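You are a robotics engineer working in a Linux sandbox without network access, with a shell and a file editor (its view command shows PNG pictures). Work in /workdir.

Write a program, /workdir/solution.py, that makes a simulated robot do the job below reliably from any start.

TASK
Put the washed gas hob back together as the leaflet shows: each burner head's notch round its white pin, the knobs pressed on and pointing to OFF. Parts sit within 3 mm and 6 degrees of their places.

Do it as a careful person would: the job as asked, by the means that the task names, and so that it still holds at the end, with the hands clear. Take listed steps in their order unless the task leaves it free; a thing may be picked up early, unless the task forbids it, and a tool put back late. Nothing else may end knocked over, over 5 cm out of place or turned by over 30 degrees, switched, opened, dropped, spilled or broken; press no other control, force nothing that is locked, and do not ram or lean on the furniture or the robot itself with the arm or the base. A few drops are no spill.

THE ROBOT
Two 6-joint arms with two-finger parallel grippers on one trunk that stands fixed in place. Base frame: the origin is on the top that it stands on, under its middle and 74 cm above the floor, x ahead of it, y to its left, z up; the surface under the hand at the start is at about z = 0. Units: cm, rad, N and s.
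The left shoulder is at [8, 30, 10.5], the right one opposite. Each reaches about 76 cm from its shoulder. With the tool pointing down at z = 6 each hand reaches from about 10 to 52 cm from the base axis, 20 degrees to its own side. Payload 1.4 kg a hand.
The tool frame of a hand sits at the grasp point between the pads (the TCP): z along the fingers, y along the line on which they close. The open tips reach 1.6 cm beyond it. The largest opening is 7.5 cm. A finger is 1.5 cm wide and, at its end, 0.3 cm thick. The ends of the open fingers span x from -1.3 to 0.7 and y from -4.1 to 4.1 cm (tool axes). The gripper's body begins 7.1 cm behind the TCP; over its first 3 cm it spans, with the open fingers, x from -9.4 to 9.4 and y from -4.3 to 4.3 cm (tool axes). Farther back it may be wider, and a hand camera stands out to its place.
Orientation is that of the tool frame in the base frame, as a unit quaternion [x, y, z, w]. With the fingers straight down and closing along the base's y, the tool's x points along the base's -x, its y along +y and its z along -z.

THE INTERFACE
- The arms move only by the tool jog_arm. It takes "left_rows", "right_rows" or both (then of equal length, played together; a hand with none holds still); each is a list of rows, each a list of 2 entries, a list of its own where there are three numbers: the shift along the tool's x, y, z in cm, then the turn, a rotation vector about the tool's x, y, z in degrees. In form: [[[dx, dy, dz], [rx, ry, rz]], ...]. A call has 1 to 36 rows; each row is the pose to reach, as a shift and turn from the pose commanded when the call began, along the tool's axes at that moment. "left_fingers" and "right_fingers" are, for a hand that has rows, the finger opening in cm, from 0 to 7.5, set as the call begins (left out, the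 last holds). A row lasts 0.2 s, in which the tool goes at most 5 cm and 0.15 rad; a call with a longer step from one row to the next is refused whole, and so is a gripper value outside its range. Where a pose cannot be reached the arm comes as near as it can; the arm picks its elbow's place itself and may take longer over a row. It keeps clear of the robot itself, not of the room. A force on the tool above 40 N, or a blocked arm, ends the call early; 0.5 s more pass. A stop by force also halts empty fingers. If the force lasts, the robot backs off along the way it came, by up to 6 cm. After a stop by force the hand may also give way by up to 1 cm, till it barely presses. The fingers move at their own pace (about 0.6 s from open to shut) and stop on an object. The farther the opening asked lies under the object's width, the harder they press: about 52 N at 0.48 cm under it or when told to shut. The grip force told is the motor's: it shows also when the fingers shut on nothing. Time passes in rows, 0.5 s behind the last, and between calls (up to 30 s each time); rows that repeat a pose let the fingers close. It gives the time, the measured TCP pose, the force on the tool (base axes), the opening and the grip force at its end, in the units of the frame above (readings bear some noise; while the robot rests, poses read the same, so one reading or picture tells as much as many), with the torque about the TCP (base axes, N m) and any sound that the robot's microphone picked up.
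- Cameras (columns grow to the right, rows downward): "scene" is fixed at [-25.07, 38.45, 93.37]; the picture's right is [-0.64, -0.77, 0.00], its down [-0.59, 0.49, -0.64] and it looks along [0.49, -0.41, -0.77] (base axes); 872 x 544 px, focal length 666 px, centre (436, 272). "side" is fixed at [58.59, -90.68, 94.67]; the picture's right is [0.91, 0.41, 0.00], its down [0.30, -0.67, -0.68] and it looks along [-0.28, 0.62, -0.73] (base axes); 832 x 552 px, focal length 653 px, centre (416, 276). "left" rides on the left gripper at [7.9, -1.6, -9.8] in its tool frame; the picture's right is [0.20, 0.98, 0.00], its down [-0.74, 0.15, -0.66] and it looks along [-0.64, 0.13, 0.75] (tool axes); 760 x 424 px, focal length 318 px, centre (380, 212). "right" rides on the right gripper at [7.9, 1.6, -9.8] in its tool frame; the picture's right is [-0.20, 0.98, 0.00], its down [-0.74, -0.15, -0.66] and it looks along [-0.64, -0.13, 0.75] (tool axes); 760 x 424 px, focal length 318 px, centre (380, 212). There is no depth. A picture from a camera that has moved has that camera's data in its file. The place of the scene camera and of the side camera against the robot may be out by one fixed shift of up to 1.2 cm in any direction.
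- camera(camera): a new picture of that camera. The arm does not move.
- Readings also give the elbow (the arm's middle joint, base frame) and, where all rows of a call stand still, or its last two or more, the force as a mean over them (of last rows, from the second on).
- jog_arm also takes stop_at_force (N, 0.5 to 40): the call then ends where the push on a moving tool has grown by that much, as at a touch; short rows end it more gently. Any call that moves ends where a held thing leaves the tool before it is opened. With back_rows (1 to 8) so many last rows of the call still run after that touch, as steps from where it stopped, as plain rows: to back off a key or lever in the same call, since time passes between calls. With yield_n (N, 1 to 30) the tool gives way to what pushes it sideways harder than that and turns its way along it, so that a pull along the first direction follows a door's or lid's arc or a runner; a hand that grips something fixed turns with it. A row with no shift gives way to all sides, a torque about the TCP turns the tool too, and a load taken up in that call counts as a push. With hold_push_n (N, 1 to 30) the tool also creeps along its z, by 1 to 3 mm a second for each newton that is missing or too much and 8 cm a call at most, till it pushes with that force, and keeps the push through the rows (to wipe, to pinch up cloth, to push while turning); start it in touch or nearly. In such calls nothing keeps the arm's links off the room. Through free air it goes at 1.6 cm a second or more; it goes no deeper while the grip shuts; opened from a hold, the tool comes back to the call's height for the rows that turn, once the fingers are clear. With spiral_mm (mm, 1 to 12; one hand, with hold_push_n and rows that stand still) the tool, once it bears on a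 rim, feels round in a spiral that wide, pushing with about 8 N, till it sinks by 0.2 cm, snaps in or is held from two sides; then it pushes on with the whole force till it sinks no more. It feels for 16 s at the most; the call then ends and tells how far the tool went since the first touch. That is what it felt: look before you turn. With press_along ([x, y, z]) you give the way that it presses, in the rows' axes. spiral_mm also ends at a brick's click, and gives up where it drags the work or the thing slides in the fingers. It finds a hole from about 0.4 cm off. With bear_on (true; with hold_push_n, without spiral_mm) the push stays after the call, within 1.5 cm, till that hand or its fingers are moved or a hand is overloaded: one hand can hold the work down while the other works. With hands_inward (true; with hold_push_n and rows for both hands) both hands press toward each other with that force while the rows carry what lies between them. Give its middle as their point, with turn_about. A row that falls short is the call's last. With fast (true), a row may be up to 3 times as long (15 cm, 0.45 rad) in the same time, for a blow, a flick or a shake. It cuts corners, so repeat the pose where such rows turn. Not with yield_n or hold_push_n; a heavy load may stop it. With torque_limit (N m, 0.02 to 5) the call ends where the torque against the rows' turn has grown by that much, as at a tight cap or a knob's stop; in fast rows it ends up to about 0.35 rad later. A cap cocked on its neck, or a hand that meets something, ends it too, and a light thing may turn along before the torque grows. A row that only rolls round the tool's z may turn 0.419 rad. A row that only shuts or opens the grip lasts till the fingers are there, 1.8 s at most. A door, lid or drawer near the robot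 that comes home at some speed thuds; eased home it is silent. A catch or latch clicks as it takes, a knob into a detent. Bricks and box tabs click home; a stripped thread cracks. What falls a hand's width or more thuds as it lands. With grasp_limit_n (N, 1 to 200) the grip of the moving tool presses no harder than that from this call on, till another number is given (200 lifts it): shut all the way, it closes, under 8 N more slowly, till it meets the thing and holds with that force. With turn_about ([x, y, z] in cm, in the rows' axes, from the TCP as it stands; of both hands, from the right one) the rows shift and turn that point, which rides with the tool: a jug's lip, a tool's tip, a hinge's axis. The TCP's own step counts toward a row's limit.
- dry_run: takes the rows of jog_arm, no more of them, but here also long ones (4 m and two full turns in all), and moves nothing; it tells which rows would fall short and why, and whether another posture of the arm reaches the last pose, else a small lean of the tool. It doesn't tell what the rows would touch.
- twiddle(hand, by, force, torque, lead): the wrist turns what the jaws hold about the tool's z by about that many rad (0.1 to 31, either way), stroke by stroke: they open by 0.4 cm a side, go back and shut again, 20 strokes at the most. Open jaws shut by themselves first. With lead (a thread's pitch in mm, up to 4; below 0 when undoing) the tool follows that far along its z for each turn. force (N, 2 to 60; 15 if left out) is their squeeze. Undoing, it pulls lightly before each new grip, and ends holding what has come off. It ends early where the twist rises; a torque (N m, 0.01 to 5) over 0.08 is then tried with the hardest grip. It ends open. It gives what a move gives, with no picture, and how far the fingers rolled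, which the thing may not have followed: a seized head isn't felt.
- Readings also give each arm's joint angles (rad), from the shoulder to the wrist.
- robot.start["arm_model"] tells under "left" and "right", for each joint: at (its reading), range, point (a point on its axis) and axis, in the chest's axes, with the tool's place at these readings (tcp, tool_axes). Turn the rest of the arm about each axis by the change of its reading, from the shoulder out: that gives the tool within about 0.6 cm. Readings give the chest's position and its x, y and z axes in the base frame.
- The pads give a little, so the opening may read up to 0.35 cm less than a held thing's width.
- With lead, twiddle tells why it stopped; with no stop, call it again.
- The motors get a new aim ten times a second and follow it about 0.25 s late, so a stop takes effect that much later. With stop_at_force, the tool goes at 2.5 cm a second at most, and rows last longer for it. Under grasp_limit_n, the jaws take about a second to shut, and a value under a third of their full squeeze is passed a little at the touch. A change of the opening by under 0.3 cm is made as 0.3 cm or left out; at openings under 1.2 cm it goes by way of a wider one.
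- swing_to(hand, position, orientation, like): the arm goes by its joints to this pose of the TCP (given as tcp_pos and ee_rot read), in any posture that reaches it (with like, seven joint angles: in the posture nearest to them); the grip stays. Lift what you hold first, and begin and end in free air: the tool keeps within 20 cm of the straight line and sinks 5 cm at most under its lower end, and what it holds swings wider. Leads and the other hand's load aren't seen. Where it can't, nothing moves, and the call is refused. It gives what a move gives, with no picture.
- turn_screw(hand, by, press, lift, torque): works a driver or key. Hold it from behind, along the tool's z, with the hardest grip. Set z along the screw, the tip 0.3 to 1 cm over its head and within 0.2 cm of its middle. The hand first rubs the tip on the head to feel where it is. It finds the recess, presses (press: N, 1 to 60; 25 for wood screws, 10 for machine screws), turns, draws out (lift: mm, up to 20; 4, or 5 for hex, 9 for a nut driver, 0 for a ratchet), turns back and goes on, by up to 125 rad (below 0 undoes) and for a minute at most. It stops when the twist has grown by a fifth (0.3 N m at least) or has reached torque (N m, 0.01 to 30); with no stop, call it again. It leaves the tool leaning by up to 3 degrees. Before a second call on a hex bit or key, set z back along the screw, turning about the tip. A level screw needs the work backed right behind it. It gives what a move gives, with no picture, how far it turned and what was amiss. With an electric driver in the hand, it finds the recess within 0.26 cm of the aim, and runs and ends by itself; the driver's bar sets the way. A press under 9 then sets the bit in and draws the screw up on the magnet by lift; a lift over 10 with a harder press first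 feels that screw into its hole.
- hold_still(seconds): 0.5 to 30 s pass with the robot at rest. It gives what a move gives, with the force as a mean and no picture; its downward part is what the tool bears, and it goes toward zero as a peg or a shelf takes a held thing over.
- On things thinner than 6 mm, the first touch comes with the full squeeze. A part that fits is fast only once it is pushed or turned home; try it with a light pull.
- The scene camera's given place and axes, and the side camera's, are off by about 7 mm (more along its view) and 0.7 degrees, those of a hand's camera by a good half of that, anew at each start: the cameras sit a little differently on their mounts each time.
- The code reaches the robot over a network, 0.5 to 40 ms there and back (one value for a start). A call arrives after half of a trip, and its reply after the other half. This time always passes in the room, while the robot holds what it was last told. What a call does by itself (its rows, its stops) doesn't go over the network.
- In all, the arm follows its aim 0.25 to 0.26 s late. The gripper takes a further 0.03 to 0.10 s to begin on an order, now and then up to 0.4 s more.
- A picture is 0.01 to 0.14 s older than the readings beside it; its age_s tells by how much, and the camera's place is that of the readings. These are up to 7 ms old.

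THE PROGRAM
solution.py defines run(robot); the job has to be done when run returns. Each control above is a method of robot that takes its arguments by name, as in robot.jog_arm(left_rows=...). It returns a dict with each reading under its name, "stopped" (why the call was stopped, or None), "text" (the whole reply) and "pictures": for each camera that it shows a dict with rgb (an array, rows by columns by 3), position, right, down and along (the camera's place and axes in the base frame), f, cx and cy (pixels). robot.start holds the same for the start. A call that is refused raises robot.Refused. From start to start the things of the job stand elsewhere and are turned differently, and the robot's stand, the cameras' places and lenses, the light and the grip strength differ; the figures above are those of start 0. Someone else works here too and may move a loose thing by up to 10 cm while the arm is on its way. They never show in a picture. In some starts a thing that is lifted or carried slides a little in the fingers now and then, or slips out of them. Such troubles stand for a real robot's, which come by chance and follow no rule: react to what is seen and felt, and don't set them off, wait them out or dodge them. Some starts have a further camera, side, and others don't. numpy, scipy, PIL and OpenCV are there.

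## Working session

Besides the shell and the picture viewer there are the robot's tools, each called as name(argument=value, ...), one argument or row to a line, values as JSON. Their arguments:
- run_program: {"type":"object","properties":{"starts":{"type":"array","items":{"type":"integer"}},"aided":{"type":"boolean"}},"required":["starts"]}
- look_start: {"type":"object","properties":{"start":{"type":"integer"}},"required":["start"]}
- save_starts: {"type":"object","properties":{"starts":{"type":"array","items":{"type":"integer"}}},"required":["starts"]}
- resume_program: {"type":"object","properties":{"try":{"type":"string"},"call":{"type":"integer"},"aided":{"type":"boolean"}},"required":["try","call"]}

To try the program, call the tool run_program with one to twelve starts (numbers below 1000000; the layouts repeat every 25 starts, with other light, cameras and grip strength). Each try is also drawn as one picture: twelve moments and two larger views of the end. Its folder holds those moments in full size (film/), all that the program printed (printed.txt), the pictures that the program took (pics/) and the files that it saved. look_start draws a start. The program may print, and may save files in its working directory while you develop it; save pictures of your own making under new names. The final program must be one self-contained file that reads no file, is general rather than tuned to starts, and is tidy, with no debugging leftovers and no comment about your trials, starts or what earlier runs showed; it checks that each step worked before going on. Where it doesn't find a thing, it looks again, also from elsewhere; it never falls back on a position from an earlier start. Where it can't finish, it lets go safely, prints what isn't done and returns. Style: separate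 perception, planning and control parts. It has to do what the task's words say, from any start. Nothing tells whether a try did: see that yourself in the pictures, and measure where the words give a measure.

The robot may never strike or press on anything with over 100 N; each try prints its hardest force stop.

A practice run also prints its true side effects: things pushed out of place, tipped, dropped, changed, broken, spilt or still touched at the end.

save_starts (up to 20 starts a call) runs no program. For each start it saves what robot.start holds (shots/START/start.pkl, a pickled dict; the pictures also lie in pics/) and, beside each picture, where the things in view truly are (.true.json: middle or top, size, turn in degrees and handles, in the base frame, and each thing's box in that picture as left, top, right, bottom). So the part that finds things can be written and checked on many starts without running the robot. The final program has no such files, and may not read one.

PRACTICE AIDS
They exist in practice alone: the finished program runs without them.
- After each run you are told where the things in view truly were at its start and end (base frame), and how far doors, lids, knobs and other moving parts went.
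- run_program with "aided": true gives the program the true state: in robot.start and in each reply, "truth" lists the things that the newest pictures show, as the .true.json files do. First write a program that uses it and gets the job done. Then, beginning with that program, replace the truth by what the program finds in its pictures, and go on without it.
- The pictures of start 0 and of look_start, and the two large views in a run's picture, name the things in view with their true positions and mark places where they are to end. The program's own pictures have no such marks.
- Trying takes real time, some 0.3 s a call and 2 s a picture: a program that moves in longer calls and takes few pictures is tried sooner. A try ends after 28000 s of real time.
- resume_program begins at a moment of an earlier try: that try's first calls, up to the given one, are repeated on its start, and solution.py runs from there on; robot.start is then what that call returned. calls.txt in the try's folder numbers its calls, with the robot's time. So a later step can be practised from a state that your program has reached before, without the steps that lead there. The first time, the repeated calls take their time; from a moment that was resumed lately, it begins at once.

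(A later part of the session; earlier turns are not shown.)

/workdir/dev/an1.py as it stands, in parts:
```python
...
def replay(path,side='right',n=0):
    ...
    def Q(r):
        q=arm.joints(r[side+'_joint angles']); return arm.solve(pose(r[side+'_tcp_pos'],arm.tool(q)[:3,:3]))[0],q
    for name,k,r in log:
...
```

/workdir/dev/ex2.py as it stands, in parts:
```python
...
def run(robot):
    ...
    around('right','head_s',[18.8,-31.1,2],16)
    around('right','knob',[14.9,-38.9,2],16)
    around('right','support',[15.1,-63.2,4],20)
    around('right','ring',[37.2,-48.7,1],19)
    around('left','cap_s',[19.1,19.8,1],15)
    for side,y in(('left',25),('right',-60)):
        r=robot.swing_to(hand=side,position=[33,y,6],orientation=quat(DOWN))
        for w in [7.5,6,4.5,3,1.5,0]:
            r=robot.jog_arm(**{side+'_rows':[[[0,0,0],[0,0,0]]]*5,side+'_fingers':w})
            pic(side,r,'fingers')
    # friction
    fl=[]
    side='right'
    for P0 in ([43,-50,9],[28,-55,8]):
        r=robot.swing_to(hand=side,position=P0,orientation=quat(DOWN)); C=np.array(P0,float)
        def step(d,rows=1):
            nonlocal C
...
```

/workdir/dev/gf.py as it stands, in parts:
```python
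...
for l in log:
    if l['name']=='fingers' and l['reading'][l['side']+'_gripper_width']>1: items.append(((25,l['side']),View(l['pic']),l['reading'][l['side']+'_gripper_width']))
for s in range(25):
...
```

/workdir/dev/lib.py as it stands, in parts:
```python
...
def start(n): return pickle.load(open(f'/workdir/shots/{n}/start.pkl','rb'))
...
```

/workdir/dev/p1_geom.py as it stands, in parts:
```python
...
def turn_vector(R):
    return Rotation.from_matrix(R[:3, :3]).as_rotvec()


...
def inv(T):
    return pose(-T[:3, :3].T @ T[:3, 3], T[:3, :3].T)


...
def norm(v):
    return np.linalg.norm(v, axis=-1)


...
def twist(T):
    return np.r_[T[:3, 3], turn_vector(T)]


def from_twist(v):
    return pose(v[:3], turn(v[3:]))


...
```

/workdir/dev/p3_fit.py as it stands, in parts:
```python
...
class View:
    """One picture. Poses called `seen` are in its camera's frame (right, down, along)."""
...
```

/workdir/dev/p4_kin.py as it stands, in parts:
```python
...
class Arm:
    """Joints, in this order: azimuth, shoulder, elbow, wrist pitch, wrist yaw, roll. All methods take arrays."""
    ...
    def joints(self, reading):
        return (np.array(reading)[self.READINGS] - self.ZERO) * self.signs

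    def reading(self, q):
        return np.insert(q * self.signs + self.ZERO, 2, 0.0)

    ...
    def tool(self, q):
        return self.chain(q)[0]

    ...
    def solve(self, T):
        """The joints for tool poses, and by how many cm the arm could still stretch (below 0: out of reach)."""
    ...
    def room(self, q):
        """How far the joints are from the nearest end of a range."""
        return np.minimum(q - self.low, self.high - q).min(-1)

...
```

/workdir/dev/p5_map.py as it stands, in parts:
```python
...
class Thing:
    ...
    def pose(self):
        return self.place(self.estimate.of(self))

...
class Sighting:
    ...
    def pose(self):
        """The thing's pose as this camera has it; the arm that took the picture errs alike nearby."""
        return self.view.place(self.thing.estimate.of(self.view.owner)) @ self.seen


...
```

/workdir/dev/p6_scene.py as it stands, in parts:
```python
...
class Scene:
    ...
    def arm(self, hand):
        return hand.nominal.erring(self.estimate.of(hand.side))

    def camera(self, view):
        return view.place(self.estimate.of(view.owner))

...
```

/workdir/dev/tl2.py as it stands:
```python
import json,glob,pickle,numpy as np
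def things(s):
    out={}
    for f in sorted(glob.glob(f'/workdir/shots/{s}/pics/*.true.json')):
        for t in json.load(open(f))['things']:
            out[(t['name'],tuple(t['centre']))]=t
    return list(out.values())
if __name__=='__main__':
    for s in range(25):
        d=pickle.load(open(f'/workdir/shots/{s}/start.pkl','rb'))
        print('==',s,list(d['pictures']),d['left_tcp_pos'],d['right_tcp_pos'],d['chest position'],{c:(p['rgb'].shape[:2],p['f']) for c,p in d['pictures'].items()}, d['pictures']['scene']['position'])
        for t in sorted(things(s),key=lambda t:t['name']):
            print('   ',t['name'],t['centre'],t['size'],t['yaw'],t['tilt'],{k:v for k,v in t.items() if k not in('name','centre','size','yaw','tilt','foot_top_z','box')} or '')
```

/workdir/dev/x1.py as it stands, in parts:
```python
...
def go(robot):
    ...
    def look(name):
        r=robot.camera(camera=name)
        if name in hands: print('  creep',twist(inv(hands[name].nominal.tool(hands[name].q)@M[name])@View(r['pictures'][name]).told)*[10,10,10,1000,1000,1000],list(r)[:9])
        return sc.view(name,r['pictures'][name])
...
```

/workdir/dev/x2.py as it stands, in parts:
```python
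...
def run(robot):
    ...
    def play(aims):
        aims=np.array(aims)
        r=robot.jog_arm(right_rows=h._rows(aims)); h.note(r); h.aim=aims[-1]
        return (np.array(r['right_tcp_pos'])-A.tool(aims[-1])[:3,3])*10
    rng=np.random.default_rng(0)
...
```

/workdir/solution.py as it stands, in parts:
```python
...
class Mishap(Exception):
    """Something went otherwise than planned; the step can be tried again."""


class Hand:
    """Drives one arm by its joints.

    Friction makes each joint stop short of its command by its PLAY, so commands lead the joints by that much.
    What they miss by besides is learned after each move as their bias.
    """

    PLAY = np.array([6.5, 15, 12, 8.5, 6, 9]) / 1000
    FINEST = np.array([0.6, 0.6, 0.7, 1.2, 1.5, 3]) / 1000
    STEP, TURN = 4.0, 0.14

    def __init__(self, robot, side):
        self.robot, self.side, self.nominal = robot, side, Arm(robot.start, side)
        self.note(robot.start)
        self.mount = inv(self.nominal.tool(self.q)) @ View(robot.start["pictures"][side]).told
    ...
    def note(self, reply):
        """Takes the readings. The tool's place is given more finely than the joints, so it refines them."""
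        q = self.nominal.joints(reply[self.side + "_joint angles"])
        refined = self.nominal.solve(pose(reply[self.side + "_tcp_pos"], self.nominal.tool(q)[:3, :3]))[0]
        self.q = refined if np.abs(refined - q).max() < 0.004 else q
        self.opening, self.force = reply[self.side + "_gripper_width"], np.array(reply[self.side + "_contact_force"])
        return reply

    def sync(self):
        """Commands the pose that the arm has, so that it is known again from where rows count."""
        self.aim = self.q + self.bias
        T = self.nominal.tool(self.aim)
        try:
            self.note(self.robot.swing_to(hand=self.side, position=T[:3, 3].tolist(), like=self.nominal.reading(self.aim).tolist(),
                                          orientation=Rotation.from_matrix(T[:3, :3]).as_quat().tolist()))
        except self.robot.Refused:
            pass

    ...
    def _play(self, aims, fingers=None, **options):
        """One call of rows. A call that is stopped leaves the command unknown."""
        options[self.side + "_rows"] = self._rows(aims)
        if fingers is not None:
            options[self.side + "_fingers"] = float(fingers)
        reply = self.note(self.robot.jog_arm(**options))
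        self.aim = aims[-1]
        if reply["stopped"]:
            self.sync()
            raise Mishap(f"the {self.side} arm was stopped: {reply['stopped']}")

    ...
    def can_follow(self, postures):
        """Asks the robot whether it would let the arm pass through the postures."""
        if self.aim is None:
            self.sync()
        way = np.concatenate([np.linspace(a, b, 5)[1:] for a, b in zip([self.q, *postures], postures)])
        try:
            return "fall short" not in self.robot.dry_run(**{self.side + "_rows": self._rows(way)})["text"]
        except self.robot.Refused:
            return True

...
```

```bash
cd /workdir/dev; git add -A >/dev/null; git -c user.name=a -c user.email=a@b commit -qm "library" ; cat > p8_control.py <<'EOF'
# ======================================================================================
# Control: one arm with soft joints
# ======================================================================================


class Mishap(Exception):
    """Something went otherwise than planned; the step can be tried again."""


class Hand:
    """Drives one arm by its joints.

    Friction makes the joints stop some millimetres short of their command. In fine moves the command therefore
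    swings by DITHER, which keeps the joints loose and hardly moves the fingers. What the joints then still miss
    by, as under a load, is learned as their bias.
    """

    DITHER = np.array([13, -30, 24, -17, -12, 18]) / 1000
    STEP, TURN, FADE = 4.0, 0.14, 14

    def __init__(self, robot, side):
        self.robot, self.side, self.nominal = robot, side, Arm(robot.start, side)
        self.note(robot.start)
        self.told_mount = inv(self.nominal.tool(self.q)) @ View(robot.start["pictures"][side]).told
        self.mount, self.aim, self.bias = self.told_mount, None, np.zeros(6)
        self.load, self.held = None, None

    def note(self, reply):
        """Takes the readings. The tool's place is given more finely than the joints, so it refines them."""
        self.q = self.nominal.joints(reply[self.side + "_joint angles"])
        self.refine(pose(reply[self.side + "_tcp_pos"], self.nominal.tool(self.q)[:3, :3]))
        self.opening, self.force = reply[self.side + "_gripper_width"], np.array(reply[self.side + "_contact_force"])
        return reply

    def refine(self, tool):
        q = self.nominal.solve(tool)[0]
        if np.abs(q - self.q).max() < 0.03:
            self.q = q

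    def picture(self):
        picture = self.robot.camera(camera=self.side)["pictures"][self.side]
        self.refine(View(picture).told @ inv(self.told_mount))
        return picture

    def sync(self):
        """Commands the pose that the arm has, so that it is known again from where rows count."""
        self.aim = self.q + self.bias
        T = self.nominal.tool(self.aim)
        try:
            self.note(self.robot.swing_to(hand=self.side, position=T[:3, 3].tolist(), like=self.nominal.reading(self.aim).tolist(),
                                          orientation=Rotation.from_matrix(T[:3, :3]).as_quat().tolist()))
        except self.robot.Refused:
            pass

    def commanded(self):
        """The posture that the arm was last sent to."""
        if self.aim is None:
            self.sync()
        return self.aim - self.bias

    def _rows(self, aims):
        origin = inv(self.nominal.tool(self.aim))
        return [[T[:3, 3].tolist(), np.degrees(turn_vector(T)).tolist()] for T in origin @ self.nominal.tool(aims)]

    def play(self, postures, fingers=None):
        """One call of rows. A call that is stopped leaves the command unknown."""
        aims = np.clip(postures + self.bias, self.nominal.low + 0.004, self.nominal.high - 0.004)
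        orders = {self.side + "_rows": self._rows(aims)}
        if fingers is not None:
            orders[self.side + "_fingers"] = float(fingers)
        reply = self.note(self.robot.jog_arm(**orders))
        self.aim = aims[-1]
        if reply["stopped"]:
            self.aim = None
            raise Mishap(f"the {self.side} arm was stopped: {reply['stopped']}")

    def follow(self, postures, speed=1.0, fingers=None):
        """Moves through the postures in straight joint moves, easing in and out."""
        postures = [self.commanded(), *postures]
        fine = np.concatenate([np.linspace(a, b, int(np.abs(b - a).max() / 0.02) + 2) for a, b in zip(postures, postures[1:])])
        T = self.nominal.tool(fine)
        turned = Rotation.from_matrix(np.swapaxes(T[:-1, :3, :3], 1, 2) @ T[1:, :3, :3]).magnitude()
        way = np.r_[0, np.cumsum(np.maximum(norm(np.diff(T[:, :3, 3], axis=0)) / self.STEP, turned / self.TURN) / speed + 1e-9)]
        count = int(np.ceil(way[-1])) + (2 if way[-1] > 0.7 else 0)
        steps = np.minimum(1, np.minimum(np.arange(count) + 1, count - np.arange(count)) / 3 + 0.17)
        marks = np.cumsum(steps) / steps.sum() * way[-1]
        rows = np.stack([np.interp(marks, way, column) for column in fine.T], 1)
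        for chunk in np.array_split(rows, -(-count // 36)):
            self.play(chunk, fingers)
            fingers = None

    def can_follow(self, postures):
        """Asks the robot whether it would let the arm pass through the postures."""
        way = np.concatenate([np.linspace(a, b, 5)[1:] for a, b in zip([self.commanded(), *postures], postures)])
        try:
            return "fall short" not in self.robot.dry_run(**{self.side + "_rows": self._rows(way)})["text"]
        except self.robot.Refused:
            return True

    def line(self, arm, goal, step):
        """Postures that take the tool to the goal in a straight line."""
        T = arm.tool(self.commanded())
        way = twist(inv(T) @ goal)
        count = int(max(norm(way[:3]) / step, norm(way[3:]) / 0.04)) + 1
        postures, stretch = arm.solve(np.array([T @ from_twist(way * (k + 1) / count) for k in range(count)]))
        if stretch.min() < 0.05 or arm.room(postures).min() < 0:
            raise Mishap(f"the {self.side} arm can't reach there")
        return postures

    def shake(self, postures):
        """Plays the postures with the dither, which fades out at the last of them."""
        rows = np.r_[postures, [postures[-1]] * self.FADE]
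        swing = np.r_[0.6, np.ones(len(postures) - 1), np.linspace(1, 0, self.FADE)] * (-1) ** np.arange(len(rows))
        for chunk in np.array_split(rows + swing[:, None] * self.DITHER, -(-len(rows) // 36)):
            self.play(chunk)

    def glide(self, arm, goal):
        """Moves the tool slowly and exactly to a goal in free air."""
        postures = self.line(arm, goal, 0.35)
        self.shake(postures)
        self.bias += 0.6 * np.clip(postures[-1] - self.q, -0.012, 0.012)

    def grip(self, opening):
        self.play(np.array([self.commanded()] * 2), opening)
EOF
python3 - <<'EOF'
import pickle,numpy as np
L=pickle.load(open('/workdir/runs/007_start0/log.pkl','rb'))
for n,k,r in L:
    if n=='camera':
        p=list(r['pictures'].values())[0]; print({a:b for a,b in p.items() if a!='rgb'}); break
print([r['text'] for n,k,r in L if n=='jog_arm'][-3])
EOF
cat shots/0/pics/000_scene.true.json 2>/dev/null | head -30; head -c 900 ../shots/0/pics/000_scene.true.json; cat lib.py
```

```text
{'position': array([ 7.49, 28.44, 21.47]), 'right': array([-0.1832,  0.9813, -0.0593]), 'down': array([0.4954, 0.1442, 0.8567]), 'along': array([ 0.8492,  0.1276, -0.5124]), 'f': 317.7, 'cx': 380.0, 'cy': 212.0, 'age_s': 0.043}
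t: 104.2
left_tcp_pos: [17.76, 30.01, 14.15]
left_ee_rot: [0.005, 0.988, 0.003, 0.155]
left_contact_force: [1.5, 1.0, 0.7]
left_moment: [-0.01, 0.01, -0.04]
left_gripper_width: 7.48
left_finger_force: 0.1
left_joint angles: [0.01, -0.716, 0.0, 2.206, 1.339, 1.578, -0.002]
left_elbow: [-9.29, 30.2, 30.4]
right_tcp_pos: [35.11, -21.18, 6.69]
right_ee_rot: [0.015, 0.999, 0.003, -0.031]
right_contact_force: [1.9, -0.5, 4.5]
right_moment: [0.01, 0.04, -0.06]
right_gripper_width: 1.5
right_finger_force: 0.1
right_joint angles: [0.243, 0.358, 0.0, 1.646, 1.196, 1.548, 0.272]
right_elbow: [16.9, -27.29, 35.18]
right joints allow a turn about the tool's z of: [1.745, -2.443]
chest position: [0.01, -0.0, 10.5]
chest axes: [[1.0, 0.0, 0.0001], [0.0, 1.0, 0.0], [-0.0001, 0.0, 1.0]]
{"time_s": 0.0, "things": [{"name": "spill ring", "centre": [34.0, 8.6, 0.9], "size": [11.8, 11.8, 1.8], "yaw": -135.0, "tilt": 0, "foot_top_z": [0.0, 1.8], "box": [312, 289, 383, 352]}, {"name": "large burner head", "centre": [21.4, -14.4, 1.3], "size": [5.6, 5.6, 2.6], "yaw": 97.0, "tilt": 0, "foot_top_z": [0.0, 2.6], "box": [482, 275, 517, 307]}, {"name": "large burner cap", "centre": [20.4, -22.9, 0.8], "size": [5.8, 5.8, 1.5], "yaw": 177.0, "tilt": 0, "foot_top_z": [0.0, 1.5], "box": [521, 259, 555, 287]}, {"name": "pan support", "centre": [56.7, 24.8, 3.1], "size": [13.8, 13.8, 6.2], "yaw": 157.0, "tilt": 0, "foot_top_z": [0.0, 6.2], "box": [202, 298, 232, 319]}, {"name": "spill ring", "centre": [37.2, -48.7, 0.9], "size": [11.8, 11.8, 1.8], "yaw": -81.0, "tilt": 0, "foot_top_z": [0.0, 1.8], "box": [538, 140, 597, 185]}, {"name": "small burner head", "centre": [18.8, -31.1, 1.3], "import json,pickle,glob,sys,os,time
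PARTS=sorted(glob.glob('/workdir/dev/p[0-9]*_*.py'))
for _f in PARTS: exec(compile(open(_f).read(),_f,'exec'))
from dv import loadpic,crops,zoom,overlay
from tl2 import things as true_things
np.set_printoptions(suppress=True,linewidth=200,precision=2)
def start(n): return pickle.load(open(f'/workdir/shots/{n}/start.pkl','rb'))
NAMES={'spill ring':(RING,0),'pan support':(SUPPORT,45),'hob knob':(KNOB,90),'large burner head':(HEADS['large'],-90),'small burner head':(HEADS['small'],-90),'large burner cap':(CAPS['large'],0),'small burner cap':(CAPS['small'],0)}
def true_parts(ts):
    out=[]
    for t in ts:
        if t['name'] in NAMES:
            k,dy=NAMES[t['name']]; c=t['centre']
            if not any(k is k2 and np.hypot(T[0,3]-c[0],T[1,3]-c[1])<1 for k2,T in out): out.append((k,flat(c[0],c[1],0,rad(t['yaw']+dy))))
    return outbash: git: command not found
bash: git: command not found
```

```bash
cd /workdir/dev; mkdir -p bak; cp p*_*.py bak/; cat g2.py; cat dv.py | head -60; cat tl2.py
```

```text
from lib import *
H=pickle.load(open('hobs.pkl','rb'))
SE={'ring':(0,4.4),'head':(1.15,2.2),'cap':(3.11,1.8),'support':(0,5.8),'knob':(0,2.8)}
for n in range(25):
    st=start(n); P=H[n][0]; tp=true_parts(true_things(n)); arms={s:Arm(st,s) for s in('left','right')}
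    out=[]; t=time.time()
    for i,(k,T) in enumerate(tp):
        order=['ring','head','cap','support','knob']
        obs=[(HOB.shape,P),(LEAFLET,P),(WALL,P),(MAST,np.eye(4))]+[(k2.shape,T2) for j,(k2,T2) in enumerate(tp) if j!=i and order.index(k2.family)>=order.index(k.family)]
        z,rise=SE[k.family]
        ats=SPINDLES if k is KNOB else [BURNERS[k.name.split()[0]]] if k.count==1 else BURNERS.values()
        best={}
        for s,a in arms.items():
            o=obs+[(arms['left' if s=='right' else 'right'].body(np.array([0,-.5,.5,1.2,0,0]),False),np.eye(4))]
            base=np.array([h.cost for h in HOLDS[k]])
            c,_=rate_holds(a,o,k,T,5)
            d=min((base+c+rate_holds(a,o,k,P@flat(*at,z,{'head':np.pi,'support':np.pi/4}.get(k.family,0)),rise,np.isfinite(c))[0]).min() for at in ats)
            best[s]=(d,(base+c).min())
        d=min(b[0] for b in best.values()); p=min(b[1] for b in best.values())
        out.append(f"{k.name.split()[0][0]}{k.family[0]}:{d:.1f}" if d<4 else f"[{k.name.split()[0][0]}{k.family[0]}:{d:.1f}/{p:.1f}]")
    print(n,' '.join(out),f"{time.time()-t:.1f}s")
import json,pickle,glob,sys,os
from p1_geom import *
def loadpic(path):
    d=json.load(open(path.replace('.png','.json')))
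    d={k:(np.array(v) if isinstance(v,list) else v) for k,v in d.items()}
    d['rgb']=cv2.imread(path)[...,::-1].copy(); return d
def crops(items,out='/tmp/a.png',cols=3):
    w=max(i.shape[1] for i in items);h=max(i.shape[0] for i in items)
    M=np.zeros((h*((len(items)+cols-1)//cols),w*cols,3),np.uint8)
    for i,im in enumerate(items): M[(i//cols)*h:(i//cols)*h+im.shape[0],(i%cols)*w:(i%cols)*w+im.shape[1]]=im
    cv2.imwrite(out,M[...,::-1])
def zoom(rgb,u,v,r,k=4,gamma=1.0,rot=True):
    if rot: rgb=rgb[::-1,::-1]
    p=cv2.copyMakeBorder(np.ascontiguousarray(rgb),r,r,r,r,cv2.BORDER_CONSTANT)
    c=cv2.resize(p[v:v+2*r,u:u+2*r],None,fx=k,fy=k,interpolation=cv2.INTER_CUBIC)
    return (255*(c/255.)**gamma).astype(np.uint8)
def tool_of(r,s): return pose(r[s+'_tcp_pos'],Rotation.from_quat(r[s+'_ee_rot']).as_matrix())
np.set_printoptions(suppress=True,linewidth=200,precision=2)
def overlay(view,edges_list,k=2,found=False,gamma=0.7):
    im=cv2.resize((255*(view.rgb/255)**gamma).astype(np.uint8),None,fx=k,fy=k,interpolation=cv2.INTER_CUBIC)
    for e in edges_list:
        ag=e.agreement() if hasattr(e,'found') else np.ones(len(e.at))
        for p,a in zip(e.at,ag):
            cv2.circle(im,tuple(np.round(((p+.5)*k-.5)*8).astype(int)),8,(0,255,0) if a>0.4 else (255,0,0),-1,cv2.LINE_AA,3)
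    return im
import json,glob,pickle,numpy as np
def things(s):
    out={}
    for f in sorted(glob.glob(f'/workdir/shots/{s}/pics/*.true.json')):
        for t in json.load(open(f))['things']:
            out[(t['name'],tuple(t['centre']))]=t
    return list(out.values())
if __name__=='__main__':
    for s in range(25):
        d=pickle.load(open(f'/workdir/shots/{s}/start.pkl','rb'))
        print('==',s,list(d['pictures']),d['left_tcp_pos'],d['right_tcp_pos'],d['chest position'],{c:(p['rgb'].shape[:2],p['f']) for c,p in d['pictures'].items()}, d['pictures']['scene']['position'])
        for t in sorted(things(s),key=lambda t:t['name']):
            print('   ',t['name'],t['centre'],t['size'],t['yaw'],t['tilt'],{k:v for k,v in t.items() if k not in('name','centre','size','yaw','tilt','foot_top_z','box')} or '')
```

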